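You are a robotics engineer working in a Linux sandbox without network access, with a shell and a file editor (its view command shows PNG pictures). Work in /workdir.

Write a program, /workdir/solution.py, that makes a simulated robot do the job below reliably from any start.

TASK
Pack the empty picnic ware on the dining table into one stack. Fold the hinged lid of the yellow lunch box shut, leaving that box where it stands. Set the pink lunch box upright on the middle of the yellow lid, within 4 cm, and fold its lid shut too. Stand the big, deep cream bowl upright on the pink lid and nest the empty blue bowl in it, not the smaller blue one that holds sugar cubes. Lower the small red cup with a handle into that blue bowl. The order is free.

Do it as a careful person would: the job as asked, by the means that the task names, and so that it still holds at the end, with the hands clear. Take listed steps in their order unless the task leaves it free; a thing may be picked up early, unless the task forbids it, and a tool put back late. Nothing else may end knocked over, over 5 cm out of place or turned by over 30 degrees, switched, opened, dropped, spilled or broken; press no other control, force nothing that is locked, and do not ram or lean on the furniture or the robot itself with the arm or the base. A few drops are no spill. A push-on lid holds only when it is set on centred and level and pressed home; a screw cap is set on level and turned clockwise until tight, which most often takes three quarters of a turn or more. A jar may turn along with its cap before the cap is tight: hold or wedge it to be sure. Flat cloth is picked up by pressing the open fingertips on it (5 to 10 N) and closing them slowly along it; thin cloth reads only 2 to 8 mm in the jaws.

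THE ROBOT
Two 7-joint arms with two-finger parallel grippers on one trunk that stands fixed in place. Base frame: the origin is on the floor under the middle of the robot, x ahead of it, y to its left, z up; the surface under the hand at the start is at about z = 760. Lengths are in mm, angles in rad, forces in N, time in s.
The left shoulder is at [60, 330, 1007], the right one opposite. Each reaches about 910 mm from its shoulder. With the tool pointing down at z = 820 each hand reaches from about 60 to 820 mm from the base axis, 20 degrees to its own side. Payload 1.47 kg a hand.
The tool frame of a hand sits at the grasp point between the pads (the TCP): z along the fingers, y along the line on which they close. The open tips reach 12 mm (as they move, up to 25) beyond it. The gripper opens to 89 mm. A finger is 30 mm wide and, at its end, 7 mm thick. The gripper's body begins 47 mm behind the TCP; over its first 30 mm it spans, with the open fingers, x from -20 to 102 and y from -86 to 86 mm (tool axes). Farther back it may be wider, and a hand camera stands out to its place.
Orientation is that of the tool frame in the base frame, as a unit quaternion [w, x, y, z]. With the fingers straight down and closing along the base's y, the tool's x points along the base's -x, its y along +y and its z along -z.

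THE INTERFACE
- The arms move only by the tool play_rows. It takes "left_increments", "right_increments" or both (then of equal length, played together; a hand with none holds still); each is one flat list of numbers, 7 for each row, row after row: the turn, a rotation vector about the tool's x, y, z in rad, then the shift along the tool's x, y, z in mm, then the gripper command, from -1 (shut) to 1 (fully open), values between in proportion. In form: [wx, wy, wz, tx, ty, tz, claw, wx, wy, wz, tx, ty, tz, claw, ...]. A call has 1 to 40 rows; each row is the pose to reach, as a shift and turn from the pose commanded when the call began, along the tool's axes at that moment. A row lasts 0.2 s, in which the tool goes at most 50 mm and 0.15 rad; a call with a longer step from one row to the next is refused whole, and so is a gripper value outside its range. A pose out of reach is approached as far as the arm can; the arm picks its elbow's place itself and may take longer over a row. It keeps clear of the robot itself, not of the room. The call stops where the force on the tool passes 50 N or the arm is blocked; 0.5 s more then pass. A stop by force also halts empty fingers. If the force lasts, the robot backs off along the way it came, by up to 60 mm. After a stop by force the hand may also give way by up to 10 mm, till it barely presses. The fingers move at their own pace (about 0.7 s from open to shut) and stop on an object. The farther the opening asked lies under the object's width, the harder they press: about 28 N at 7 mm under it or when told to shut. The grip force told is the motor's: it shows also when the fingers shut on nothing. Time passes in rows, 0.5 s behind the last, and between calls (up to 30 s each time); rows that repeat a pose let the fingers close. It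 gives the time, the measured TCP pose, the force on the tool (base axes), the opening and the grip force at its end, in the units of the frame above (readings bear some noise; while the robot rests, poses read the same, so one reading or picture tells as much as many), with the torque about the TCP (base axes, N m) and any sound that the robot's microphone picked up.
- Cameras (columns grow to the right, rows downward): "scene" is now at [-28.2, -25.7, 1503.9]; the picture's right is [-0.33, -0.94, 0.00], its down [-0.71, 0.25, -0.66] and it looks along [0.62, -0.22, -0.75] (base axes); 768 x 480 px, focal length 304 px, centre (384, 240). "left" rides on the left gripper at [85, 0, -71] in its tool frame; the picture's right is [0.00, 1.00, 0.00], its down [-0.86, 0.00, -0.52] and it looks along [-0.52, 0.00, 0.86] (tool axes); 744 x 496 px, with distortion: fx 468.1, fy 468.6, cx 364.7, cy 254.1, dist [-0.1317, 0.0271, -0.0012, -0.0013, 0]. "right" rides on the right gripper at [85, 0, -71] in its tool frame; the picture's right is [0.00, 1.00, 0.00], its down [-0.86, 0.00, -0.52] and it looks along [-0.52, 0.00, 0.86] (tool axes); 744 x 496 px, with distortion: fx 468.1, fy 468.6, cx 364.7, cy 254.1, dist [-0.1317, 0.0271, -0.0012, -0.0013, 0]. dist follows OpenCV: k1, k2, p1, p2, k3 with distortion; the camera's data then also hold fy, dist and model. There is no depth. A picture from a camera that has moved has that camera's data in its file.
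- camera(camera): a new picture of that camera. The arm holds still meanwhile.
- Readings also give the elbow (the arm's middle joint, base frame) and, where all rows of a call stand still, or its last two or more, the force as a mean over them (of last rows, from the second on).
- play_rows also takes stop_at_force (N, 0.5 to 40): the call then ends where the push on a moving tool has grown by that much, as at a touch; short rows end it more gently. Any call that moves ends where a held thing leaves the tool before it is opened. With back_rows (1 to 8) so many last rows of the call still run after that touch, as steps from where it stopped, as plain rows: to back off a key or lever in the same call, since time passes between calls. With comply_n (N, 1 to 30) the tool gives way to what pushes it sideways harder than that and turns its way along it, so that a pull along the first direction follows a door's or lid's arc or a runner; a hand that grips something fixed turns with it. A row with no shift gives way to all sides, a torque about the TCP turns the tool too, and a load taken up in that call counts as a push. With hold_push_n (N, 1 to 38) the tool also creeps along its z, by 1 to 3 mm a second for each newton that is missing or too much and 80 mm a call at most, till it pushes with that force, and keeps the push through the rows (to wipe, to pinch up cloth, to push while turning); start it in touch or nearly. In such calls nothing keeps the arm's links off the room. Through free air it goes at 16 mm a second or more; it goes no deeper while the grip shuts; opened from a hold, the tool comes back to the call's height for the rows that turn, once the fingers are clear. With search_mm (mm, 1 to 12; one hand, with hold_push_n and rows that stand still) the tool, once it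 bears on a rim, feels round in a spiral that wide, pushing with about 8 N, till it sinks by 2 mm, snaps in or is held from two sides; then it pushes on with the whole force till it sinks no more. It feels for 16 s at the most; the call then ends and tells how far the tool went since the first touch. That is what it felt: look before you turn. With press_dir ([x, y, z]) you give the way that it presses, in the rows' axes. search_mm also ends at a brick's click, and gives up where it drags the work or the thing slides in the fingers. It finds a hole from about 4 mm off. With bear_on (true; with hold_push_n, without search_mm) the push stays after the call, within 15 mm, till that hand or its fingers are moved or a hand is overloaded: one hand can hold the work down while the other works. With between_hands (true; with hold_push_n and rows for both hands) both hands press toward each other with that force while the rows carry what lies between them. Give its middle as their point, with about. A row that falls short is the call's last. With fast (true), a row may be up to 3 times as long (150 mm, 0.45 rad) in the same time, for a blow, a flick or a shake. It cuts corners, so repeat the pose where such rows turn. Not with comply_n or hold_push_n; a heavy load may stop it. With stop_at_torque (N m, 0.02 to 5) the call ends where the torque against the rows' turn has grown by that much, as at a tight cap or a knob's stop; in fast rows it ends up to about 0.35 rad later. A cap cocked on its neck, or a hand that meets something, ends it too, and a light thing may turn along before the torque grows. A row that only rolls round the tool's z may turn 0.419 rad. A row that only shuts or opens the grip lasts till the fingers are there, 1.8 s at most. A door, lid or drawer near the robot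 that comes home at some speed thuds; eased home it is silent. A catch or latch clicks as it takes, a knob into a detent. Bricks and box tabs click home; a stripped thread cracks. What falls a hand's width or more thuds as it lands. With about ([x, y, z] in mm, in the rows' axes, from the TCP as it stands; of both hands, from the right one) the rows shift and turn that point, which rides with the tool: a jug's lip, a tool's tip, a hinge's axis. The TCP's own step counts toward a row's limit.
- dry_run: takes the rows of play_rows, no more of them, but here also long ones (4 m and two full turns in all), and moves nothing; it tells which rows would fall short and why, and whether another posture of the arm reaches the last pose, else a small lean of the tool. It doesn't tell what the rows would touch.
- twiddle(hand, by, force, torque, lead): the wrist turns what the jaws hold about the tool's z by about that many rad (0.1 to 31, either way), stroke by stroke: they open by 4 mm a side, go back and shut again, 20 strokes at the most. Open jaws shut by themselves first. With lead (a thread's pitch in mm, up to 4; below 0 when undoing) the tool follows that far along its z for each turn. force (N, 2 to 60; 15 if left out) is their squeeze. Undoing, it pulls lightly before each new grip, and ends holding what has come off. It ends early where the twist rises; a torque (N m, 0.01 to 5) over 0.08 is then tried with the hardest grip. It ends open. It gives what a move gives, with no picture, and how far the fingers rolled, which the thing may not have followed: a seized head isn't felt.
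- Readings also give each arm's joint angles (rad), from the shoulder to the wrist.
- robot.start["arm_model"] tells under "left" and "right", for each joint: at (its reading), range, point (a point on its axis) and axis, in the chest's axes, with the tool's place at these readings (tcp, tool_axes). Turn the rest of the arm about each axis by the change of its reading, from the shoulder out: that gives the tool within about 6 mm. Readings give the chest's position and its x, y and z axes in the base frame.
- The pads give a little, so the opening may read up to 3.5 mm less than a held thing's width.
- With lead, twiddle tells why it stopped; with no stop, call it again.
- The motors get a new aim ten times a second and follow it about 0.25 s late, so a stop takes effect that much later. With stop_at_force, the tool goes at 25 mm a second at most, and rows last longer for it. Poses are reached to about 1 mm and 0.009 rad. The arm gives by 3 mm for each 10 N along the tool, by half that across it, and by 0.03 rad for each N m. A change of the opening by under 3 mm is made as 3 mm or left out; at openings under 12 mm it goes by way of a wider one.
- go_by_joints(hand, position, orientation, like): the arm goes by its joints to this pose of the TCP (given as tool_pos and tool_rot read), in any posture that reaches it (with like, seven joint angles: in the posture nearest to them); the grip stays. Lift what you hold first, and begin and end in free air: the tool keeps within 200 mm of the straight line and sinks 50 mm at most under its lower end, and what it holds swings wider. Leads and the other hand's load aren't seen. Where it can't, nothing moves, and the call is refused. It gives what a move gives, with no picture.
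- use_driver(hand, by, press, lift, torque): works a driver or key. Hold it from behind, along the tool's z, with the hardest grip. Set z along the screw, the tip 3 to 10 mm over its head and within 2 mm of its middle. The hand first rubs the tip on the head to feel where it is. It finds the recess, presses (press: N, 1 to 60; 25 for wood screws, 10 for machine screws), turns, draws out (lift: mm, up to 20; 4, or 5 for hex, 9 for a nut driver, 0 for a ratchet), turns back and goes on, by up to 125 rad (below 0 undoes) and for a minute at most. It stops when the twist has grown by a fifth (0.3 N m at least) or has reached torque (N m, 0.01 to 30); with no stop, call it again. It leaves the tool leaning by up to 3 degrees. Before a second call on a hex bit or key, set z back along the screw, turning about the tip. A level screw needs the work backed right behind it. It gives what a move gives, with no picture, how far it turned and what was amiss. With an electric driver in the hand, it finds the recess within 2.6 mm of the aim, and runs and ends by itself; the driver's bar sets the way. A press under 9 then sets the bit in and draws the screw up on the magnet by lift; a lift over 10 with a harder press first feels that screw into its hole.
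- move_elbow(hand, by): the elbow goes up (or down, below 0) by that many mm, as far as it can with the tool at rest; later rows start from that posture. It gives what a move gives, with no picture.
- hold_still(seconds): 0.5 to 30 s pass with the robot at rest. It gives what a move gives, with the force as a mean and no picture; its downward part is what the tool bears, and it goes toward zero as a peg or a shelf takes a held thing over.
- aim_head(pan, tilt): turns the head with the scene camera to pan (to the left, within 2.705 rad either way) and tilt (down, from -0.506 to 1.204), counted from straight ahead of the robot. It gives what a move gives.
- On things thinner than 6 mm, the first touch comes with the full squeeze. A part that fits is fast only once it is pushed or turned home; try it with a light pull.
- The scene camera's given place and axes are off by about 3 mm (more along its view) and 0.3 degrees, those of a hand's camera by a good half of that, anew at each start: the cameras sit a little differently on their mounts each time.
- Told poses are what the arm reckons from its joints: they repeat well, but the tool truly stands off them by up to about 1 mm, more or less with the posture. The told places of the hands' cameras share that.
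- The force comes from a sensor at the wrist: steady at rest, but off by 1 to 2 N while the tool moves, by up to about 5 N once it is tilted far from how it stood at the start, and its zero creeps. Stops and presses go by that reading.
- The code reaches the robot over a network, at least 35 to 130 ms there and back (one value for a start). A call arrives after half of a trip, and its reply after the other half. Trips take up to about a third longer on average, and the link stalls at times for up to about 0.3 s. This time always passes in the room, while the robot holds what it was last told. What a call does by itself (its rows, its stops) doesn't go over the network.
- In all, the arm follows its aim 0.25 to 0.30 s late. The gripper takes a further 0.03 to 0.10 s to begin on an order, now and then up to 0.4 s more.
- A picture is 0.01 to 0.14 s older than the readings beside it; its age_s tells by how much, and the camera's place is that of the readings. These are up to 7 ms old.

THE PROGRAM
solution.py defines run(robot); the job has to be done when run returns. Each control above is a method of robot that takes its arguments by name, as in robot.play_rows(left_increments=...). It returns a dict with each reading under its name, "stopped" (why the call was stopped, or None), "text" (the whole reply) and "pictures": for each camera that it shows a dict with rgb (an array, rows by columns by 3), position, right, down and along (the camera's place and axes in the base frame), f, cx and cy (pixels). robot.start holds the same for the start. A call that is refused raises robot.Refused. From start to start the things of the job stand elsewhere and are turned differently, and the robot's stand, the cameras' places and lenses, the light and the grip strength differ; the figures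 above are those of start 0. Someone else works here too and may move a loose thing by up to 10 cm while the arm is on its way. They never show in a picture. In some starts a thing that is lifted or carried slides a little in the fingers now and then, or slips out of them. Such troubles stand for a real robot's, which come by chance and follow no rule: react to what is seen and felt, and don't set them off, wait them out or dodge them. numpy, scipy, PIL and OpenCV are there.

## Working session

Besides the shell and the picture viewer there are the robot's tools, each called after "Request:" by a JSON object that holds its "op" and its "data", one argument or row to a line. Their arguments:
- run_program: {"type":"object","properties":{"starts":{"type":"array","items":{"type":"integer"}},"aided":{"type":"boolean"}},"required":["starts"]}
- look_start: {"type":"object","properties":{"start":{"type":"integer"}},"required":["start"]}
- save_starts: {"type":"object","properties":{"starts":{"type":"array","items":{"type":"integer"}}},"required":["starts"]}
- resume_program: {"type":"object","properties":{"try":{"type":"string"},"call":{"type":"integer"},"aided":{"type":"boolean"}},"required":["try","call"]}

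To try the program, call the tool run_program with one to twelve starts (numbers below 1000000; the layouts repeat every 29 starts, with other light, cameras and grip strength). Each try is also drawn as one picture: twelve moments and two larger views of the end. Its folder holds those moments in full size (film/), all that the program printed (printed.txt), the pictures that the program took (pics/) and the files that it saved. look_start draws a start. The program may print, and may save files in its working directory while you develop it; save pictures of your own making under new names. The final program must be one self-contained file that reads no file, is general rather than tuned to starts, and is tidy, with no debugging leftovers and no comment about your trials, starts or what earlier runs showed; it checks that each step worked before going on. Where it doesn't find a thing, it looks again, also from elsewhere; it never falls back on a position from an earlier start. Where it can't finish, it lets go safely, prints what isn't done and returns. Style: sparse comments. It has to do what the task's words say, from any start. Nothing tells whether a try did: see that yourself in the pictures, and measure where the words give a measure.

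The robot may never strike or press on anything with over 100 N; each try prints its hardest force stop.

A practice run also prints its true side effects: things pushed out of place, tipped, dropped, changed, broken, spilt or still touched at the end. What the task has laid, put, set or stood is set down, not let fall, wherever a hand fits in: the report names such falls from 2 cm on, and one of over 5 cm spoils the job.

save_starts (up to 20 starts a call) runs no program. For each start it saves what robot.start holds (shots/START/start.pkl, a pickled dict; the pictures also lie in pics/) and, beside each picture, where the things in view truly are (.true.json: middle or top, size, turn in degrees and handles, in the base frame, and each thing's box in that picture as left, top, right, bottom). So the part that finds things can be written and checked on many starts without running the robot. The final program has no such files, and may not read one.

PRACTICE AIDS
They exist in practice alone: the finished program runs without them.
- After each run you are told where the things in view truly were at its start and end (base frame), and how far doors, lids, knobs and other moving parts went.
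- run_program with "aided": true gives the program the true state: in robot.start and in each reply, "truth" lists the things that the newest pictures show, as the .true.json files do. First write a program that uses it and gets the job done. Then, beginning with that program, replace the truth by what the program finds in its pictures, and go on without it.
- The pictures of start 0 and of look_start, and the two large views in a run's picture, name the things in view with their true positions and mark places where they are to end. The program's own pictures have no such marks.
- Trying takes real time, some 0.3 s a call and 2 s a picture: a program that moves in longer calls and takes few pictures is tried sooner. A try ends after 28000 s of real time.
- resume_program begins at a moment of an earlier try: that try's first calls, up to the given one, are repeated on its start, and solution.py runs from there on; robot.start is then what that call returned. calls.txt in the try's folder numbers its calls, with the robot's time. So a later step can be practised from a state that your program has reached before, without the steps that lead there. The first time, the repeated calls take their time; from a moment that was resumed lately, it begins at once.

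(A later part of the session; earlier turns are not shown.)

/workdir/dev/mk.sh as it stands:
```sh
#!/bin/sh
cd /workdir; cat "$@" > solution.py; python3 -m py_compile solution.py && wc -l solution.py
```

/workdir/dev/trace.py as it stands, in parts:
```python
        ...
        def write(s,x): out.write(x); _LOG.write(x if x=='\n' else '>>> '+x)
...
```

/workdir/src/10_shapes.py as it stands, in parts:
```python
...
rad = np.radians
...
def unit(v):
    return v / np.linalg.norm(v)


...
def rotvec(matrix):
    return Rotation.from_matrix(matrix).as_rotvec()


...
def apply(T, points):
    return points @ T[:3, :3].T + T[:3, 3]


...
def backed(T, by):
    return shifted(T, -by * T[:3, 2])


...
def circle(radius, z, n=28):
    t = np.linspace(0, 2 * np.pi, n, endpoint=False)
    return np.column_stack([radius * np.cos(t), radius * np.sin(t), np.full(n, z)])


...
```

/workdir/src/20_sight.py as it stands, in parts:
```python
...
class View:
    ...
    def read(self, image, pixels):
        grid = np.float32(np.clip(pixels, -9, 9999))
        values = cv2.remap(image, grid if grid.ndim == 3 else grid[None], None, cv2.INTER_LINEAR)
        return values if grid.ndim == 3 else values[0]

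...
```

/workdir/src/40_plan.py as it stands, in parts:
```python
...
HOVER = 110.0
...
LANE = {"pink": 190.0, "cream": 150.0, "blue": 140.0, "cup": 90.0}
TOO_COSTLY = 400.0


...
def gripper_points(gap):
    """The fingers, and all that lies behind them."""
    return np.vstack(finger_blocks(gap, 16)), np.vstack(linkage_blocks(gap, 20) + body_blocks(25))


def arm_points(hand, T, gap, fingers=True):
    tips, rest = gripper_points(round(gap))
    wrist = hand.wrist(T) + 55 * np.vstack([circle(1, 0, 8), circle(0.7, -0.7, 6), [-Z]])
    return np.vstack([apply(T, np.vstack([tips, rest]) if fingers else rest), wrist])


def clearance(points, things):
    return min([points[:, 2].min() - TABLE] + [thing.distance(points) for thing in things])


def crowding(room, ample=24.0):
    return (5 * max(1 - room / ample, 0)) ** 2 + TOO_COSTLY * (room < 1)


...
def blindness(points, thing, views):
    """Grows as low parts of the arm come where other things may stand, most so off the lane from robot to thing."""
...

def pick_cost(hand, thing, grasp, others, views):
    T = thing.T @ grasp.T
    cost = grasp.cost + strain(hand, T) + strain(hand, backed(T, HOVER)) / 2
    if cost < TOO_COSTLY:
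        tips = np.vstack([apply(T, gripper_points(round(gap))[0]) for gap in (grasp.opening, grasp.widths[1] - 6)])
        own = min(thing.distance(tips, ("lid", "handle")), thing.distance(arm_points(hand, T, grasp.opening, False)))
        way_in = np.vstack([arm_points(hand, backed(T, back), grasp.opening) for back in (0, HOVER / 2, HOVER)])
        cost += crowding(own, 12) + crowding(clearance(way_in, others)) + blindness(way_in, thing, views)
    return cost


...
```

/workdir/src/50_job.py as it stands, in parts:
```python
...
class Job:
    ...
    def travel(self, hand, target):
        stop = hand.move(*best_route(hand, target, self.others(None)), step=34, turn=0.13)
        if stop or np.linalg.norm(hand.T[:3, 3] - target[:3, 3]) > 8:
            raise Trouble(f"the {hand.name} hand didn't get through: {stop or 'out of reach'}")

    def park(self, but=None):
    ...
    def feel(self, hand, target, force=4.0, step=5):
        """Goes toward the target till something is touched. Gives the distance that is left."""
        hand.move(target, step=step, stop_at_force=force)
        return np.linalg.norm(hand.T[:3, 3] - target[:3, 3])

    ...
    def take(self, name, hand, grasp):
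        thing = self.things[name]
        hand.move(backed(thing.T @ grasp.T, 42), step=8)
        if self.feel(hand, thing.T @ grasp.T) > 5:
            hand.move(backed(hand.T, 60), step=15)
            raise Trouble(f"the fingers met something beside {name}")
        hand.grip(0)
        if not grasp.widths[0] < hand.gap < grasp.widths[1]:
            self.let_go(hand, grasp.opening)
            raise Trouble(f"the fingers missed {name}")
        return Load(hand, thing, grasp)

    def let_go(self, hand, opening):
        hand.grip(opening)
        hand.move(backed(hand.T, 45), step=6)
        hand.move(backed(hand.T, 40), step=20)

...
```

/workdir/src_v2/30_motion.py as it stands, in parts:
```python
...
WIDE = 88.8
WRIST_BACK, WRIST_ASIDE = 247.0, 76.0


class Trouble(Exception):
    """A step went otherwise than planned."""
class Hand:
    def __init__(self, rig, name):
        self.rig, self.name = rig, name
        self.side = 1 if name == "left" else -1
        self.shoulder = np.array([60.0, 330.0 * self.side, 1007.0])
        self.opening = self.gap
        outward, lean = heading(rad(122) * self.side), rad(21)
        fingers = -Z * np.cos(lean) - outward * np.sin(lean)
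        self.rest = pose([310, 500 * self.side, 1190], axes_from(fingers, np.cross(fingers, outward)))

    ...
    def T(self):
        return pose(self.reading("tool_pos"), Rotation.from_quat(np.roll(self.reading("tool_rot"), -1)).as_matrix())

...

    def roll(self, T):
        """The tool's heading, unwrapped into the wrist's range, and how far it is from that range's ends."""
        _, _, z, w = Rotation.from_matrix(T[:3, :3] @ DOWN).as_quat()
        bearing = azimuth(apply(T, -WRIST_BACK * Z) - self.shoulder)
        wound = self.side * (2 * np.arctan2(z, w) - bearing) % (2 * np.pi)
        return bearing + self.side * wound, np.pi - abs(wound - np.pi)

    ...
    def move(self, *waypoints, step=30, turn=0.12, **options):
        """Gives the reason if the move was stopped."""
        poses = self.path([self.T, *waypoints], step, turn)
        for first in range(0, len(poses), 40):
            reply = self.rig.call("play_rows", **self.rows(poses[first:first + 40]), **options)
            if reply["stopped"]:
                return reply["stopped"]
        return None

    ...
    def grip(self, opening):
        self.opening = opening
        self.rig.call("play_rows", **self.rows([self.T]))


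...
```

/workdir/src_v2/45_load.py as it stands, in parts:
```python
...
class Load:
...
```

```bash
cd /workdir && cp -r src src_v3 && python3 - <<'E'
import re
def sub(f,a,b):
    s=open(f).read(); assert s.count(a)==1,(f,a,s.count(a)); open(f,'w').write(s.replace(a,b))
m='src/30_motion.py'; p='src/40_plan.py'; j='src/50_job.py'
sub(m,'WRIST_BACK, WRIST_ASIDE = 247.0, 76.0\n','WRIST_BACK, WRIST_ASIDE = 247.0, 76.0\nUPPER_ARM, FOREARM = 297.0, 352.0\n')
sub(m,'        self.opening = self.gap\n','        self.opening = self.gap\n        self.mishaps = []\n')
sub(m,'''    def roll(self, T):''','''    def elbow(self, wrist):
        """Where the elbow is likely to be, erring low."""
        stretch, home = np.linalg.norm(self.shoulder - wrist), unit(self.shoulder - wrist)
        bend = 0.8 * np.arccos(min((FOREARM ** 2 + stretch ** 2 - UPPER_ARM ** 2) / (2 * FOREARM * stretch), 1))
        return wrist + FOREARM * (home * np.cos(bend) + unit(Z - home * home[2]) * np.sin(bend))

    def roll(self, T):''')
sub(m,'''            if reply["stopped"]:
                return reply["stopped"]
''','''            if reply["stopped"] or "leant on" in reply["text"]:
                return reply["stopped"] or "the arm touched something"
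''')
sub(p,'''def arm_points(hand, T, gap, fingers=True):
    tips, rest = gripper_points(round(gap))
    wrist = hand.wrist(T) + 55 * np.vstack([circle(1, 0, 8), circle(0.7, -0.7, 6), [-Z]])
    return np.vstack([apply(T, np.vstack([tips, rest]) if fingers else rest), wrist])
''','''def arm_points(hand, T, gap, fingers=True, forearm=True):
    tips, rest = gripper_points(round(gap))
    wrist = hand.wrist(T)
    links = np.linspace(wrist, hand.elbow(wrist), 6) if forearm else [wrist]
    return np.vstack([apply(T, np.vstack([tips, rest]) if fingers else rest), *(link + UNDERSIDE for link in links)])
''')
sub(p,'TOO_COSTLY = 400.0\n','UNDERSIDE = 55 * np.vstack([circle(1, 0, 8), circle(0.7, -0.7, 6), [-Z]])\nTOO_COSTLY = 400.0\n')
sub(p,'''        way_in = np.vstack([arm_points(hand, backed(T, back), grasp.opening) for back in (0, HOVER / 2, HOVER)])
        cost += crowding(own, 12) + crowding(clearance(way_in, others)) + blindness(way_in, thing, views)
''','''        way_in = [backed(T, back) for back in (0, HOVER / 2, HOVER)]
        whole, front = (np.vstack([arm_points(hand, T, grasp.opening, forearm=forearm) for T in way_in])
                        for forearm in (True, False))
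        cost += crowding(own, 12) + crowding(clearance(whole, others)) + blindness(front, thing, views)
        cost += 25 * sum(any(alike(T, mishap) for T in way_in) for mishap in hand.mishaps)
''')
sub(p,'''def pick_cost(''','''def alike(a, b):
    return np.linalg.norm(a[:3, 3] - b[:3, 3]) < 50 and np.linalg.norm(rotvec(a[:3, :3].T @ b[:3, :3])) < rad(22)


def pick_cost(''')
sub(j,'''        if stop or np.linalg.norm(hand.T[:3, 3] - target[:3, 3]) > 8:
''','''        if stop or np.linalg.norm(hand.T[:3, 3] - target[:3, 3]) > 8:
            hand.mishaps.append(target)
''')
sub(j,'''        thing = self.things[name]
        hand.move(backed(thing.T @ grasp.T, 42), step=8)
        if self.feel(hand, thing.T @ grasp.T) > 5:
            hand.move(backed(hand.T, 60), step=15)
            raise Trouble(f"the fingers met something beside {name}")
        hand.grip(0)
        if not grasp.widths[0] < hand.gap < grasp.widths[1]:
            self.let_go(hand, grasp.opening)
            raise Trouble(f"the fingers missed {name}")
        return Load(hand, thing, grasp)
''','''        thing = self.things[name]
        pick = thing.T @ grasp.T
        hand.move(backed(pick, 42), step=8)
        if self.feel(hand, pick) < 5:
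            hand.grip(0)
            if grasp.widths[0] < hand.gap < grasp.widths[1]:
                return Load(hand, thing, grasp)
        hand.mishaps.append(pick)
        self.let_go(hand, grasp.opening)
        raise Trouble(f"the fingers got no hold of {name}")
''')
E
cat dev/t1.py | head -40; time python3 dev/t4.py
```

```text
import sys,time,pickle,glob; sys.path.insert(0,'dev')
from lab import start_truth,load,truth_things; from mont import mont
exec(''.join(open(f).read() for f in sorted(glob.glob('src/[123]0_*.py'))))
def overlay(v,things,s=1):
    im=cv2.resize(np.uint8(v.rgb[:,:,::-1]*(0.5+0.5*v.open[...,None])),None,fx=s,fy=s)
    for t in things:
        for part,P,N in v.outline(t,4):
            for u in v.project(P)[0]: cv2.circle(im,tuple(np.int32((u+.5)*s)),1,(0,255,0),-1)
    return im
class Fake:
    def __init__(s,d): s.start=d
    def camera(s,camera): return s.start
if __name__=='__main__':
  for s in map(int,sys.argv[1:]):
    th=start_truth(s); r=Rig(Fake(pickle.load(open(f'shots/{s}/start.pkl','rb')))); V=[r.look(c) for c in('scene','left','right')]
    t0=time.time(); out=[]; line=f'{s:2d}'
    for n in PARTS:
        F=search(n,V,[(TABLE*Z,900)])
        if not F: line+=f' | {n} NONE'; continue
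        b=F[0]; out.append(b); e=apart(b.at,th[n]['p']); dy=np.degrees((azimuth(b.T[:3,0])-th[n]['yaw']+np.pi)%(2*np.pi)-np.pi) if n not in BOWLS else 0
        oth=max([f.match for f in F if apart(f.at,b.at)>30 or abs(f.tilt-b.tilt)>.3 or abs(f.lid-b.lid)>.5]+[0])
        line+=f' | {n[:1]} {e:1.0f} {dy:1.0f} {b.match*100:.0f}/{oth*100:.0f}'+('!' if e>8 or abs(dy)>15 or b.tilt>.1 else '')
    print(line,f'{time.time()-t0:.1f}s',flush=True)
  mont([overlay(v,out) for v in V],'view/a.png',3,0.85)
 4 | pi r 10+ 1 l 7@ -63 c  27 | cr r  2+ 1 l16@  45 c -45 | bl r  2+ 5 l20@  15 c 105 | cu l 13+ 9 l15@ -43 c -43
 5 | pi l  9+ 1 l 7@ 139 c-131 | cr r  2+ 1 l16@  75 c -15 | bl l  1+ 6 l20@ -15 c-105 | cu l  9+ 3 l15@ -83 c -83
 6 | pi l  9+ 1 l 7@-151 c -61 | cr r  1+ 1 l16@  30 c -60 | bl l  1+ 6 l20@ -30 c-120 | cu l  2+ 3 l15@ -43 c -43
 7 | pi l  9+ 2 l 7@ 161 c-109 | cr r  1+ 1 l16@  15 c -75 | bl l  2+ 6 l20@ -30 c-120 | cu l  4+ 4 l15@   6 c   6
 8 | pi l 14+ 2 l 7@  97 c-173 | cr r  1+ 1 l16@  45 c -45 | bl r  2+ 5 l20@  15 c 105 | cu l  4+ 5 l15@ -57 c -57
 9 | pi r  9+ 1 l 7@   4 c  94 | cr r  1+ 1 l16@  45 c -45 | bl r  2+ 5 l20@  -0 c  90 | cu l  3+ 6 l15@  16 c  16
10 | pi l  8+ 2 l 7@-101 c -11 | cr r  1+ 1 l16@  30 c -60 | bl l  2+ 6 l20@  -0 c  90 | cu l  3+ 6 l30@  -3 c  -3
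11 | pi r 22+ 2 l21@-175 c  26 | cr r  1+ 1 l16@  15 c -75 | bl l  1+ 6 l20@ -15 c-105 | cu l  2+ 4 l15@ -55 c -55
12 | pi r 10+ 1 l 7@ 154 c  64 | cr r  1+ 1 l16@  60 c -30 | bl r  2+ 5 l20@  -0 c  90 | cu l  4+ 6 l15@ -45 c -45
13 | pi r 10+ 2 l 7@  72 c 162 | cr r  2+ 1 l16@  60 c -30 | bl r  2+ 5 l20@  15 c -75 | cu l  2+ 5 l15@ -27 c -27
14 | pi r 11+ 2 l 7@  26 c 116 | cr r  2+ 1 l16@  60 c -30 | bl r  2+ 5 l20@ -15 c  75 | cu l  3+ 5 l30@ -13 c -13
15 | pi l 11+ 1 l 7@ 121 c-149 | cr r  1+ 1 l16@  30 c -60 | bl r  2+ 5 l20@ -15 c  75 | cu l  2+ 3 l15@  44 c  44
16 | pi r  9+ 1 l 7@  20 c 110 | cr r  2+ 1 l16@  60 c -30 | bl l  1+ 6 l20@ -30 c-120 | cu l  3+ 3 l15@  28 c  28
17 | pi r  9+ 2 l 7@  27 c 117 | cr r  1+ 1 l16@  15 c -75 | bl r  2+ 5 l20@ -15 c  75 | cu l  3+ 6 l15@  36 c  36
18 | pi l  9+ 2 l 7@ 162 c-108 | cr r  1+ 1 l16@  30 c -60 | bl r  2+ 5 l20@ -15 c  75 | cu l  3+ 5 l15@  67 c  67
19 | pi r 11+ 1 l 7@ 122 c  32 | cr r  1+ 1 l16@  30 c -60 | bl r  3+ 5 l20@  -0 c  90 | cu l  4+ 4 l15@  -7 c  -7
20 | pi r 10+ 2 l 7@  16 c 106 | cr r  2+ 1 l16@  45 c -45 | bl r  3+ 5 l20@  -0 c  90 | cu l  2+ 8 l15@ -16 c -16
21 | pi r 10+ 1 l 7@  89 c  -1 | cr r  1+ 1 l16@  15 c -75 | bl l  1+ 6 l20@ -15 c-105 | cu l  1+ 3 l15@  53 c  53
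22 | pi r 12+ 1 l 7@ 107 c  17 | cr r  1+ 1 l16@  45 c -45 | bl r  3+ 5 l20@  -0 c  90 | cu l  3+ 5 l15@ -32 c -32
23 | pi r 13+ 1 l 7@ -92 c  -2 | cr r  1+ 1 l16@  45 c -45 | bl l  1+ 6 l20@ -30 c-120 | cu l  4+ 5 l15@  14 c  14
24 | pi r  8+ 1 l 7@  77 c -13 | cr r  1+ 1 l16@  30 c -60 | bl r  2+ 5 l20@  15 c 105 | cu l  4+ 5 l15@   7 c   7
25 | pi r  9+ 1 l 7@  73 c -17 | cr r  1+ 1 l16@  30 c -60 | bl l  1+ 6 l20@ -15 c-105 | cu l  1+ 3 l15@ -10 c -10
26 | pi r  9+ 1 l 7@  85 c  -5 | cr r  2+ 1 l16@  45 c -45 | bl r  2+ 5 l20@  15 c 105 | cu l  3+ 6 l15@  40 c  40
27 | pi r  9+ 2 l 7@  40 c 130 | cr r  2+ 1 l16@  60 c -30 | bl r  2+ 5 l20@  -0 c  90 | cu l  1+ 5 l15@  25 c  25
28 | pi l  9+ 2 l 7@ 167 c-103 | cr r  1+ 1 l16@  30 c -60 | bl r  2+ 5 l20@  -0 c  90 | cu l 11+ 6 l30@  -1 c  -1
real	0m21.916s
user	0m40.546s
sys	0m1.319s
```

```bash
cd /workdir && dev/mk.sh src/*.py dev/trace.py
```

```text
1374 solution.py
```

Request:
{"op": "run_program", "data": {
  "starts": [58,59,60,61,62,63,64,65,66,67,68,69],
  "aided": true
}}

```text
start 58: the program ran to its end; ended at 240 s after 141 calls; force stops 0; side effects: none; picture: runs/020_start58/film.png
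truly, at the start (base frame, mm): lunch box lid middle [378.0, -200.0, 870.0], turned to 105.0 degrees (shut 0.0, open 105.0); lunch box middle [396.0, 32.0, 781.0], turned -176.0 degrees; second lunch box lid middle [404.0, -76.0, 872.0], turned to 102.5 degrees (shut 0.0, open 105.0); mixing bowl middle [696.0, -302.0, 795.0], turned 3.0 degrees; soup bowl middle [699.0, 16.0, 791.0], turned -53.0 degrees; coffee cup middle [753.0, 194.0, 788.0], turned 63.0 degrees; lunch box middle [490.0, -200.0, 781.0], turned 90.0 degrees
truly, at the end (base frame, mm): lunch box lid middle [493.0, -200.0, 827.0], turned to -0.0 degrees (shut 0.0, open 105.0); lunch box middle [486.0, -200.0, 856.0], turned 90.0 degrees; second lunch box lid middle [489.0, -200.0, 901.0], turned to -0.0 degrees (shut 0.0, open 105.0); mixing bowl middle [485.0, -197.0, 944.0], turned 2.0 degrees; soup bowl middle [482.0, -198.0, 944.0], turned -30.0 degrees; coffee cup middle [493.0, -200.0, 947.0], turned -21.0 degrees; nutcracker lever middle [680.0, 529.0, 939.0], turned to 0.0 degrees (shut 0.0, open 60.0)
truly, parts that move: lunch box lid turns from 0 (shut) to 105 (open) degrees: 105 at the start, -0 to 105 on the way, -0 at the end; second lunch box lid turns from 0 (shut) to 105 (open) degrees: 102.5 at the start, -0 to 105 on the way, -0 at the end; nutcracker lever turns from 0 (shut) to 60 (open) degrees: 0 at the start, 0 to 0 on the way, 0 at the end; music box lid turns from 0 (shut) to 100 (open) degrees: -0 at the start, -0 to -0 on the way, -0 at the end; coffee mill crank turns from 0 (shut) to 360 (open) degrees: 0 at the start, 0 to 0 on the way, 0 at the end; music box crank turns from 0 (shut) to 360 (open) degrees: 0 at the start, 0 to 0 on the way, 0 at the end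; metronome weight slides from 0 (shut) to 90 (open) mm: 45 at the start, 45 to 45 on the way, 45 at the end; soda stand head slides from 0 (shut) to 150 (open) mm: 0 at the start, 0 to 0 on the way, 0 at the end
Done.

start 59: the program ran to its end; ended at 243 s after 146 calls; force stops 0; side effects: none; picture: runs/020_start59/film.png
truly, at the start (base frame, mm): lunch box lid middle [278.0, -200.0, 870.0], turned to 105.0 degrees (shut 0.0, open 105.0); lunch box middle [305.0, 287.0, 781.0], turned 157.0 degrees; second lunch box lid middle [261.0, 184.0, 870.0], turned to 105.0 degrees (shut 0.0, open 105.0); mixing bowl middle [575.0, -165.0, 795.0], turned 171.0 degrees; soup bowl middle [571.0, 37.0, 791.0], turned 97.0 degrees; coffee cup middle [578.0, 251.0, 788.0], turned 93.0 degrees; lunch box middle [390.0, -200.0, 781.0], turned 90.0 degrees
truly, at the end (base frame, mm): lunch box lid middle [394.0, -200.0, 827.0], turned to -0.0 degrees (shut 0.0, open 105.0); lunch box middle [394.0, -202.0, 856.0], turned 91.0 degrees; second lunch box lid middle [396.0, -202.0, 901.0], turned to -0.0 degrees (shut 0.0, open 105.0); mixing bowl middle [395.0, -204.0, 944.0], turned 169.0 degrees; soup bowl middle [391.0, -201.0, 944.0], turned 61.0 degrees; coffee cup middle [388.0, -194.0, 947.0], turned 119.0 degrees; nutcracker lever middle [580.0, 528.0, 939.0], turned to 0.0 degrees (shut 0.0, open 60.0); music box lid middle [568.0, -530.0, 840.0], turned to -0.0 degrees (shut 0.0, open 100.0)
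truly, parts that move: lunch box lid turns from 0 (shut) to 105 (open) degrees: 105 at the start, -0 to 105 on the way, -0 at the end; second lunch box lid turns from 0 (shut) to 105 (open) degrees: 105 at the start, -0 to 105 on the way, -0 at the end; nutcracker lever turns from 0 (shut) to 60 (open) degrees: 0 at the start, 0 to 0 on the way, 0 at the end; music box lid turns from 0 (shut) to 100 (open) degrees: -0 at the start, -0 to -0 on the way, -0 at the end; coffee mill crank turns from 0 (shut) to 360 (open) degrees: 0 at the start, 0 to 0 on the way, 0 at the end; music box crank turns from 0 (shut) to 360 (open) degrees: 0 at the start, 0 to 0 on the way, 0 at the end; soda stand head slides from 0 (shut) to 150 (open) mm: 0 at the start, 0 to 0 on the way, 0 at the end; soda siphon stand gas button slides from 0 (shut) to 6 (open) mm: -0 at the start, -0 to -0 on the way, -0 at the end
Done.

start 60: the program ran to its end; ended at 252 s after 148 calls; force stops 0; side effects: none; picture: runs/020_start60/film.png
truly, at the start (base frame, mm): lunch box lid middle [328.0, -100.0, 870.0], turned to 105.0 degrees (shut 0.0, open 105.0); lunch box middle [429.0, 221.0, 781.0], turned -152.0 degrees; second lunch box lid middle [481.0, 122.0, 870.0], turned to 105.0 degrees (shut 0.0, open 105.0); mixing bowl middle [660.0, -214.0, 795.0], turned -79.0 degrees; soup bowl middle [684.0, 157.0, 791.0], turned -94.0 degrees; coffee cup middle [646.0, 327.0, 788.0], turned -148.0 degrees
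truly, at the end (base frame, mm): lunch box lid middle [442.0, -100.0, 827.0], turned to -0.0 degrees (shut 0.0, open 105.0); lunch box middle [437.0, -96.0, 856.0], turned 90.0 degrees; second lunch box lid middle [440.0, -96.0, 901.0], turned to -0.0 degrees (shut 0.0, open 105.0); mixing bowl middle [438.0, -90.0, 944.0], turned -78.0 degrees; soup bowl middle [436.0, -86.0, 944.0], turned -131.0 degrees; coffee cup middle [429.0, -84.0, 947.0], turned 160.0 degrees; nutcracker lever middle [630.0, 629.0, 939.0], turned to 0.0 degrees (shut 0.0, open 60.0)
truly, parts that move: lunch box lid turns from 0 (shut) to 105 (open) degrees: 105 at the start, -0 to 105 on the way, -0 at the end; second lunch box lid turns from 0 (shut) to 105 (open) degrees: 105 at the start, -0 to 105 on the way, -0 at the end; nutcracker lever turns from 0 (shut) to 60 (open) degrees: 0 at the start, 0 to 0 on the way, 0 at the end; music box lid turns from 0 (shut) to 100 (open) degrees: -0 at the start, -0 to -0 on the way, -0 at the end; coffee mill crank turns from 0 (shut) to 360 (open) degrees: 0 at the start, 0 to 0 on the way, 0 at the end; music box crank turns from 0 (shut) to 360 (open) degrees: 0 at the start, 0 to 0 on the way, 0 at the end; soda stand head slides from 0 (shut) to 150 (open) mm: 0 at the start, 0 to 0 on the way, 0 at the end; soda siphon stand gas button slides from 0 (shut) to 6 (open) mm: -0 at the start, -0 to -0 on the way, -0 at the end
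Done.

start 61: the program ran to its end; ended at 250 s after 145 calls; force stops 0; side effects: none; picture: runs/020_start61/film.png
truly, at the start (base frame, mm): lunch box lid middle [278.0, -150.0, 870.0], turned to 105.0 degrees (shut 0.0, open 105.0); lunch box middle [391.0, 267.0, 781.0], turned 161.0 degrees; second lunch box lid middle [355.0, 161.0, 870.0], turned to 105.0 degrees (shut 0.0, open 105.0); mixing bowl middle [600.0, -180.0, 795.0], turned 90.0 degrees; soup bowl middle [675.0, 43.0, 791.0], turned -104.0 degrees; coffee cup middle [617.0, 201.0, 788.0], turned 145.0 degrees; lunch box middle [390.0, -150.0, 781.0], turned 90.0 degrees
truly, at the end (base frame, mm): lunch box lid middle [392.0, -150.0, 827.0], turned to -0.0 degrees (shut 0.0, open 105.0); lunch box middle [390.0, -148.0, 856.0], turned -89.0 degrees; second lunch box lid middle [387.0, -148.0, 901.0], turned to -0.0 degrees (shut 0.0, open 105.0); mixing bowl middle [387.0, -149.0, 944.0], turned 109.0 degrees; soup bowl middle [383.0, -147.0, 944.0], turned -122.0 degrees; coffee cup middle [377.0, -142.0, 947.0], turned 139.0 degrees; nutcracker lever middle [580.0, 578.0, 939.0], turned to 0.0 degrees (shut 0.0, open 60.0); music box lid middle [568.0, -480.0, 840.0], turned to -0.0 degrees (shut 0.0, open 100.0)
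truly, parts that move: lunch box lid turns from 0 (shut) to 105 (open) degrees: 105 at the start, -0 to 105 on the way, -0 at the end; second lunch box lid turns from 0 (shut) to 105 (open) degrees: 105 at the start, -0 to 105 on the way, -0 at the end; nutcracker lever turns from 0 (shut) to 60 (open) degrees: 0 at the start, 0 to 0 on the way, 0 at the end; music box lid turns from 0 (shut) to 100 (open) degrees: -0 at the start, -0 to -0 on the way, -0 at the end; coffee mill crank turns from 0 (shut) to 360 (open) degrees: 0 at the start, 0 to 0 on the way, 0 at the end; music box crank turns from 0 (shut) to 360 (open) degrees: 0 at the start, 0 to 0 on the way, 0 at the end; soda stand head slides from 0 (shut) to 150 (open) mm: 0 at the start, 0 to 0 on the way, 0 at the end; soda siphon stand gas button slides from 0 (shut) to 6 (open) mm: -0 at the start, -0 to -0 on the way, -0 at the end
Done.

start 62: the program ran to its end; ended at 253 s after 161 calls; force stops 0; side effects: mixing bowl tipped; mixing bowl was dropped, not set down; soup bowl was dropped, not set down; picture: runs/020_start62/film.png
truly, at the start (base frame, mm): lunch box lid middle [328.0, -200.0, 870.0], turned to 105.0 degrees (shut 0.0, open 105.0); lunch box middle [399.0, 74.0, 781.0], turned 117.0 degrees; second lunch box lid middle [299.0, 24.0, 870.0], turned to 105.0 degrees (shut 0.0, open 105.0); mixing bowl middle [662.0, -261.0, 795.0], turned -173.0 degrees; soup bowl middle [667.0, 31.0, 791.0], turned -77.0 degrees; coffee cup middle [751.0, 190.0, 788.0], turned 107.0 degrees; lunch box middle [440.0, -200.0, 781.0], turned 90.0 degrees
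truly, at the end (base frame, mm): lunch box lid middle [448.0, -199.0, 827.0], turned to -0.0 degrees (shut 0.0, open 105.0); lunch box middle [484.0, -196.0, 856.0], turned 102.0 degrees; second lunch box lid middle [486.0, -195.0, 901.0], turned to -0.0 degrees (shut 0.0, open 105.0); mixing bowl middle [343.0, -248.0, 830.0], turned 142.0 degrees; soup bowl middle [281.0, -250.0, 801.0], turned -111.0 degrees; coffee cup middle [751.0, 190.0, 788.0], turned 107.0 degrees; nutcracker lever middle [630.0, 529.0, 939.0], turned to 0.0 degrees (shut 0.0, open 60.0)
truly, parts that move: lunch box lid turns from 0 (shut) to 105 (open) degrees: 105 at the start, -0 to 105 on the way, -0 at the end; second lunch box lid turns from 0 (shut) to 105 (open) degrees: 105 at the start, -0 to 105 on the way, -0 at the end; nutcracker lever turns from 0 (shut) to 60 (open) degrees: 0 at the start, 0 to 0 on the way, 0 at the end; music box lid turns from 0 (shut) to 100 (open) degrees: -0 at the start, -0 to -0 on the way, -0 at the end; coffee mill crank turns from 0 (shut) to 360 (open) degrees: 0 at the start, 0 to 0 on the way, 0 at the end; music box crank turns from 0 (shut) to 360 (open) degrees: 0 at the start, 0 to 0 on the way, 0 at the end; soda stand head slides from 0 (shut) to 150 (open) mm: 0 at the start, 0 to 0 on the way, 0 at the end; soda siphon stand gas button slides from 0 (shut) to 6 (open) mm: -0 at the start, -0 to -0 on the way, -0 at the end
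set the pink box on the yellow one: no hand can take pink
set the pink box on the yellow one: no hand can take pink
set the pink box on the yellow one: no hand can take pink
set the pink box on the yellow one: no hand can take pink
set the pink box on the yellow one: no hand can take pink
set the pink box on the yellow one: no hand can take pink
set the pink box on the yellow one: no hand can take pink
Not done: set the pink box on the yellow one; stand the cream bowl on the pink lid; nest the blue bowl in the cream one; lower the cup into the blue bowl

start 63: the program ran to its end; ended at 238 s after 144 calls; force stops 0; side effects: none; picture: runs/020_start63/film.png
truly, at the start (base frame, mm): lunch box lid middle [278.0, -100.0, 870.0], turned to 105.0 degrees (shut 0.0, open 105.0); lunch box middle [301.0, 284.0, 781.0], turned -40.0 degrees; second lunch box lid middle [373.0, 369.0, 870.0], turned to 105.0 degrees (shut 0.0, open 105.0); mixing bowl middle [586.0, -97.0, 795.0], turned -117.0 degrees; soup bowl middle [593.0, 133.0, 791.0], turned -87.0 degrees; coffee cup middle [710.0, 280.0, 788.0], turned 97.0 degrees; lunch box middle [390.0, -100.0, 781.0], turned 90.0 degrees; soda stand head middle [830.0, 270.0, 1145.0], slid to 0.0 (shut 0.0, open 150.0); soda siphon stand gas button middle [830.0, 270.0, 1170.0], slid to -0.0 (shut 0.0, open 6.0)
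truly, at the end (base frame, mm): lunch box lid middle [393.0, -99.0, 827.0], turned to -0.0 degrees (shut 0.0, open 105.0); lunch box middle [389.0, -100.0, 856.0], turned 90.0 degrees; second lunch box lid middle [392.0, -100.0, 901.0], turned to -0.0 degrees (shut 0.0, open 105.0); mixing bowl middle [386.0, -100.0, 944.0], turned -111.0 degrees; soup bowl middle [385.0, -101.0, 944.0], turned -104.0 degrees; coffee cup middle [380.0, -94.0, 947.0], turned 120.0 degrees; nutcracker lever middle [580.0, 629.0, 939.0], turned to 0.0 degrees (shut 0.0, open 60.0); music box lid middle [568.0, -430.0, 840.0], turned to -0.0 degrees (shut 0.0, open 100.0)
truly, parts that move: lunch box lid turns from 0 (shut) to 105 (open) degrees: 105 at the start, -0 to 105 on the way, -0 at the end; second lunch box lid turns from 0 (shut) to 105 (open) degrees: 105 at the start, -0 to 105 on the way, -0 at the end; soda stand head slides from 0 (shut) to 150 (open) mm: 0 at the start, 0 to 0 on the way, 0 at the end; soda siphon stand gas button slides from 0 (shut) to 6 (open) mm: -0 at the start, -0 to -0 on the way, -0 at the end; nutcracker lever turns from 0 (shut) to 60 (open) degrees: 0 at the start, 0 to 0 on the way, 0 at the end; music box lid turns from 0 (shut) to 100 (open) degrees: -0 at the start, -0 to -0 on the way, -0 at the end; coffee mill crank turns from 0 (shut) to 360 (open) degrees: 0 at the start, 0 to 0 on the way, 0 at the end; music box crank turns from 0 (shut) to 360 (open) degrees: 0 at the start, 0 to 0 on the way, 0 at the end
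Done.

start 64: the program ran to its end; ended at 149 s after 85 calls; force stops 0; side effects: none; picture: runs/020_start64/film.png
truly, at the start (base frame, mm): lunch box lid middle [278.0, -150.0, 870.0], turned to 105.0 degrees (shut 0.0, open 105.0); lunch box middle [358.0, 217.0, 781.0], turned 29.0 degrees; second lunch box lid middle [304.0, 315.0, 870.0], turned to 105.0 degrees (shut 0.0, open 105.0); mixing bowl middle [598.0, -263.0, 795.0], turned -160.0 degrees; soup bowl middle [584.0, 101.0, 791.0], turned 176.0 degrees; coffee cup middle [621.0, 310.0, 788.0], turned 137.0 degrees; music box lid middle [568.0, -480.0, 840.0], turned to -0.0 degrees (shut 0.0, open 100.0); lunch box middle [390.0, -150.0, 781.0], turned 90.0 degrees
truly, at the end (base frame, mm): lunch box lid middle [392.0, -150.0, 827.0], turned to -0.0 degrees (shut 0.0, open 105.0); lunch box middle [392.0, -148.0, 856.0], turned 90.0 degrees; second lunch box lid middle [280.0, -149.0, 944.0], turned to 105.0 degrees (shut 0.0, open 105.0); mixing bowl middle [598.0, -263.0, 795.0], turned -160.0 degrees; soup bowl middle [584.0, 101.0, 791.0], turned 176.0 degrees; coffee cup middle [621.0, 310.0, 788.0], turned 137.0 degrees; nutcracker lever middle [580.0, 578.0, 939.0], turned to 0.0 degrees (shut 0.0, open 60.0); music box lid middle [568.0, -480.0, 840.0], turned to -0.0 degrees (shut 0.0, open 100.0)
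truly, parts that move: lunch box lid turns from 0 (shut) to 105 (open) degrees: 105 at the start, -0 to 105 on the way, -0 at the end; second lunch box lid turns from 0 (shut) to 105 (open) degrees: 105 at the start, 105 to 105 on the way, 105 at the end; music box lid turns from 0 (shut) to 100 (open) degrees: -0 at the start, -0 to -0 on the way, -0 at the end; nutcracker lever turns from 0 (shut) to 60 (open) degrees: 0 at the start, 0 to 0 on the way, 0 at the end; coffee mill crank turns from 0 (shut) to 360 (open) degrees: 0 at the start, 0 to 0 on the way, 0 at the end; music box crank turns from 0 (shut) to 360 (open) degrees: 0 at the start, 0 to 0 on the way, 0 at the end
shut the pink lid: the right hand didn't get through: out of reach
shut the pink lid: the right hand didn't get through: out of reach
shut the pink lid: the right hand didn't get through: out of reach
shut the pink lid: the right hand didn't get through: out of reach
shut the pink lid: the right hand didn't get through: out of reach
shut the pink lid: the right hand didn't get through: out of reach
shut the pink lid: the right hand didn't get through: out of reach
shut the pink lid: the right hand didn't get through: out of reach
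Not done: shut the pink lid; stand the cream bowl on the pink lid; nest the blue bowl in the cream one; lower the cup into the blue bowl

start 65: the program ran to its end; ended at 241 s after 140 calls; force stops 0; side effects: none; picture: runs/020_start65/film.png
truly, at the start (base frame, mm): lunch box lid middle [328.0, -150.0, 870.0], turned to 105.0 degrees (shut 0.0, open 105.0); lunch box middle [361.0, 316.0, 781.0], turned -19.0 degrees; second lunch box lid middle [398.0, 422.0, 870.0], turned to 105.0 degrees (shut 0.0, open 105.0); mixing bowl middle [649.0, -266.0, 795.0], turned -76.0 degrees; soup bowl middle [715.0, 137.0, 791.0], turned -95.0 degrees; coffee cup middle [706.0, 317.0, 788.0], turned -174.0 degrees; lunch box middle [440.0, -150.0, 781.0], turned 90.0 degrees
truly, at the end (base frame, mm): lunch box lid middle [443.0, -150.0, 827.0], turned to -0.0 degrees (shut 0.0, open 105.0); lunch box middle [441.0, -148.0, 856.0], turned 90.0 degrees; second lunch box lid middle [443.0, -148.0, 901.0], turned to -0.0 degrees (shut 0.0, open 105.0); mixing bowl middle [438.0, -147.0, 944.0], turned -78.0 degrees; soup bowl middle [437.0, -143.0, 944.0], turned -160.0 degrees; coffee cup middle [429.0, -141.0, 947.0], turned 160.0 degrees; nutcracker lever middle [630.0, 578.0, 939.0], turned to 0.0 degrees (shut 0.0, open 60.0)
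truly, parts that move: lunch box lid turns from 0 (shut) to 105 (open) degrees: 105 at the start, -0 to 105 on the way, -0 at the end; second lunch box lid turns from 0 (shut) to 105 (open) degrees: 105 at the start, -0 to 105 on the way, -0 at the end; nutcracker lever turns from 0 (shut) to 60 (open) degrees: 0 at the start, 0 to 0 on the way, 0 at the end; music box lid turns from 0 (shut) to 100 (open) degrees: -0 at the start, -0 to -0 on the way, -0 at the end; coffee mill crank turns from 0 (shut) to 360 (open) degrees: 0 at the start, 0 to 0 on the way, 0 at the end; music box crank turns from 0 (shut) to 360 (open) degrees: 0 at the start, 0 to 0 on the way, 0 at the end; metronome weight slides from 0 (shut) to 90 (open) mm: 45 at the start, 45 to 45 on the way, 45 at the end; soda stand head slides from 0 (shut) to 150 (open) mm: 0 at the start, 0 to 0 on the way, 0 at the end
Done.

start 66: the program ran to its end; ended at 249 s after 145 calls; force stops 0; side effects: none; picture: runs/020_start66/film.png
truly, at the start (base frame, mm): lunch box lid middle [328.0, -150.0, 870.0], turned to 105.0 degrees (shut 0.0, open 105.0); lunch box middle [436.0, 178.0, 781.0], turned -83.0 degrees; second lunch box lid middle [547.0, 192.0, 870.0], turned to 105.0 degrees (shut 0.0, open 105.0); mixing bowl middle [642.0, -207.0, 795.0], turned -89.0 degrees; soup bowl middle [648.0, 86.0, 791.0], turned 160.0 degrees; coffee cup middle [719.0, 273.0, 788.0], turned 139.0 degrees; lunch box middle [440.0, -150.0, 781.0], turned 90.0 degrees
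truly, at the end (base frame, mm): lunch box lid middle [443.0, -150.0, 827.0], turned to -0.0 degrees (shut 0.0, open 105.0); lunch box middle [441.0, -146.0, 856.0], turned 90.0 degrees; second lunch box lid middle [443.0, -146.0, 901.0], turned to -0.0 degrees (shut 0.0, open 105.0); mixing bowl middle [437.0, -141.0, 944.0], turned -116.0 degrees; soup bowl middle [435.0, -137.0, 944.0], turned 141.0 degrees; coffee cup middle [428.0, -137.0, 947.0], turned 142.0 degrees; nutcracker lever middle [630.0, 578.0, 939.0], turned to 0.0 degrees (shut 0.0, open 60.0)
truly, parts that move: lunch box lid turns from 0 (shut) to 105 (open) degrees: 105 at the start, -0 to 105 on the way, -0 at the end; second lunch box lid turns from 0 (shut) to 105 (open) degrees: 105 at the start, -0 to 105 on the way, -0 at the end; nutcracker lever turns from 0 (shut) to 60 (open) degrees: 0 at the start, 0 to 0 on the way, 0 at the end; music box lid turns from 0 (shut) to 100 (open) degrees: -0 at the start, -0 to -0 on the way, -0 at the end; coffee mill crank turns from 0 (shut) to 360 (open) degrees: 0 at the start, 0 to 0 on the way, 0 at the end; soda stand head slides from 0 (shut) to 150 (open) mm: 0 at the start, 0 to 0 on the way, 0 at the end; soda siphon stand gas button slides from 0 (shut) to 6 (open) mm: -0 at the start, -0 to -0 on the way, -0 at the end; music box crank turns from 0 (shut) to 360 (open) degrees: 0 at the start, 0 to 0 on the way, 0 at the end
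Done.

start 67: the program ran to its end; ended at 244 s after 139 calls; force stops 0; side effects: none; picture: runs/020_start67/film.png
truly, at the start (base frame, mm): lunch box lid middle [328.0, -200.0, 870.0], turned to 105.0 degrees (shut 0.0, open 105.0); lunch box middle [390.0, 28.0, 781.0], turned -176.0 degrees; second lunch box lid middle [397.0, -77.0, 874.0], turned to 99.3 degrees (shut 0.0, open 105.0); mixing bowl middle [631.0, -248.0, 795.0], turned -8.0 degrees; soup bowl middle [634.0, -8.0, 791.0], turned -116.0 degrees; coffee cup middle [719.0, 172.0, 788.0], turned 16.0 degrees; lunch box middle [440.0, -200.0, 781.0], turned 90.0 degrees
truly, at the end (base frame, mm): lunch box lid middle [443.0, -200.0, 827.0], turned to -0.0 degrees (shut 0.0, open 105.0); lunch box middle [442.0, -199.0, 856.0], turned 91.0 degrees; second lunch box lid middle [444.0, -199.0, 901.0], turned to -0.0 degrees (shut 0.0, open 105.0); mixing bowl middle [437.0, -200.0, 944.0], turned -7.0 degrees; soup bowl middle [432.0, -198.0, 944.0], turned -136.0 degrees; coffee cup middle [439.0, -202.0, 947.0], turned -40.0 degrees; nutcracker lever middle [630.0, 529.0, 939.0], turned to 0.0 degrees (shut 0.0, open 60.0)
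truly, parts that move: lunch box lid turns from 0 (shut) to 105 (open) degrees: 105 at the start, -0 to 105 on the way, -0 at the end; second lunch box lid turns from 0 (shut) to 105 (open) degrees: 99.3 at the start, -0 to 105 on the way, -0 at the end; nutcracker lever turns from 0 (shut) to 60 (open) degrees: 0 at the start, 0 to 0 on the way, 0 at the end; music box lid turns from 0 (shut) to 100 (open) degrees: -0 at the start, -0 to -0 on the way, -0 at the end; coffee mill crank turns from 0 (shut) to 360 (open) degrees: 0 at the start, 0 to 0 on the way, 0 at the end; music box crank turns from 0 (shut) to 360 (open) degrees: 0 at the start, 0 to 0 on the way, 0 at the end; soda stand head slides from 0 (shut) to 150 (open) mm: 0 at the start, 0 to 0 on the way, 0 at the end
Done.

start 68: the program ran to its end; ended at 246 s after 149 calls; force stops 0; side effects: none; picture: runs/020_start68/film.png
truly, at the start (base frame, mm): lunch box lid middle [378.0, -100.0, 870.0], turned to 105.0 degrees (shut 0.0, open 105.0); lunch box middle [398.0, 160.0, 781.0], turned 79.0 degrees; second lunch box lid middle [288.0, 181.0, 870.0], turned to 105.0 degrees (shut 0.0, open 105.0); mixing bowl middle [682.0, -214.0, 795.0], turned -173.0 degrees; soup bowl middle [697.0, 125.0, 791.0], turned 59.0 degrees; coffee cup middle [797.0, 410.0, 788.0], turned 163.0 degrees; music box lid middle [668.0, -430.0, 840.0], turned to -0.0 degrees (shut 0.0, open 100.0); lunch box middle [490.0, -100.0, 781.0], turned 90.0 degrees; music box middle [670.0, -430.0, 797.0], turned -90.0 degrees; music box crank middle [680.0, -457.0, 800.0], turned to 0.0 degrees (shut 0.0, open 360.0)
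truly, at the end (base frame, mm): lunch box lid middle [493.0, -100.0, 827.0], turned to -0.0 degrees (shut 0.0, open 105.0); lunch box middle [492.0, -95.0, 856.0], turned 90.0 degrees; second lunch box lid middle [495.0, -95.0, 901.0], turned to -0.0 degrees (shut 0.0, open 105.0); mixing bowl middle [491.0, -88.0, 944.0], turned 171.0 degrees; soup bowl middle [488.0, -88.0, 944.0], turned 22.0 degrees; coffee cup middle [481.0, -81.0, 947.0], turned 139.0 degrees
truly, parts that move: lunch box lid turns from 0 (shut) to 105 (open) degrees: 105 at the start, -0 to 105 on the way, -0 at the end; second lunch box lid turns from 0 (shut) to 105 (open) degrees: 105 at the start, -0 to 105 on the way, -0 at the end; music box lid turns from 0 (shut) to 100 (open) degrees: -0 at the start, -0 to -0 on the way, -0 at the end; music box crank turns from 0 (shut) to 360 (open) degrees: 0 at the start, 0 to 0 on the way, 0 at the end; coffee mill crank turns from 0 (shut) to 360 (open) degrees: 0 at the start, 0 to 0 on the way, 0 at the end; soda stand head slides from 0 (shut) to 150 (open) mm: 0 at the start, 0 to 0 on the way, 0 at the end; nutcracker lever turns from 0 (shut) to 60 (open) degrees: 0 at the start, 0 to 0 on the way, 0 at the end
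Done.

start 69: the program ran to its end; ended at 272 s after 161 calls; force stops 0; side effects: none; picture: runs/020_start69/film.png
truly, at the start (base frame, mm): lunch box lid middle [278.0, -100.0, 870.0], turned to 105.0 degrees (shut 0.0, open 105.0); lunch box middle [324.0, 167.0, 781.0], turned 114.0 degrees; second lunch box lid middle [222.0, 122.0, 870.0], turned to 105.0 degrees (shut 0.0, open 105.0); mixing bowl middle [599.0, -224.0, 795.0], turned 13.0 degrees; soup bowl middle [642.0, 115.0, 791.0], turned 34.0 degrees; coffee cup middle [680.0, 308.0, 788.0], turned -55.0 degrees; lunch box middle [390.0, -100.0, 781.0], turned 90.0 degrees
truly, at the end (base frame, mm): lunch box lid middle [393.0, -100.0, 827.0], turned to -0.0 degrees (shut 0.0, open 105.0); lunch box middle [389.0, -103.0, 856.0], turned 90.0 degrees; second lunch box lid middle [392.0, -103.0, 901.0], turned to -0.0 degrees (shut 0.0, open 105.0); mixing bowl middle [381.0, -99.0, 944.0], turned 51.0 degrees; soup bowl middle [380.0, -94.0, 944.0], turned 0.0 degrees; coffee cup middle [376.0, -103.0, 947.0], turned -119.0 degrees; nutcracker lever middle [580.0, 629.0, 939.0], turned to 0.0 degrees (shut 0.0, open 60.0); music box lid middle [568.0, -430.0, 840.0], turned to -0.0 degrees (shut 0.0, open 100.0)
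truly, parts that move: lunch box lid turns from 0 (shut) to 105 (open) degrees: 105 at the start, -0 to 105 on the way, -0 at the end; second lunch box lid turns from 0 (shut) to 105 (open) degrees: 105 at the start, -0 to 105 on the way, -0 at the end; nutcracker lever turns from 0 (shut) to 60 (open) degrees: 0 at the start, 0 to 0 on the way, 0 at the end; music box lid turns from 0 (shut) to 100 (open) degrees: -0 at the start, -0 to -0 on the way, -0 at the end; coffee mill crank turns from 0 (shut) to 360 (open) degrees: 0 at the start, 0 to 0 on the way, 0 at the end; music box crank turns from 0 (shut) to 360 (open) degrees: 0 at the start, 0 to 0 on the way, 0 at the end; soda stand head slides from 0 (shut) to 150 (open) mm: 0 at the start, 0 to 0 on the way, 0 at the end
lower the cup into the blue bowl: cup slid in the fingers
Done.
```

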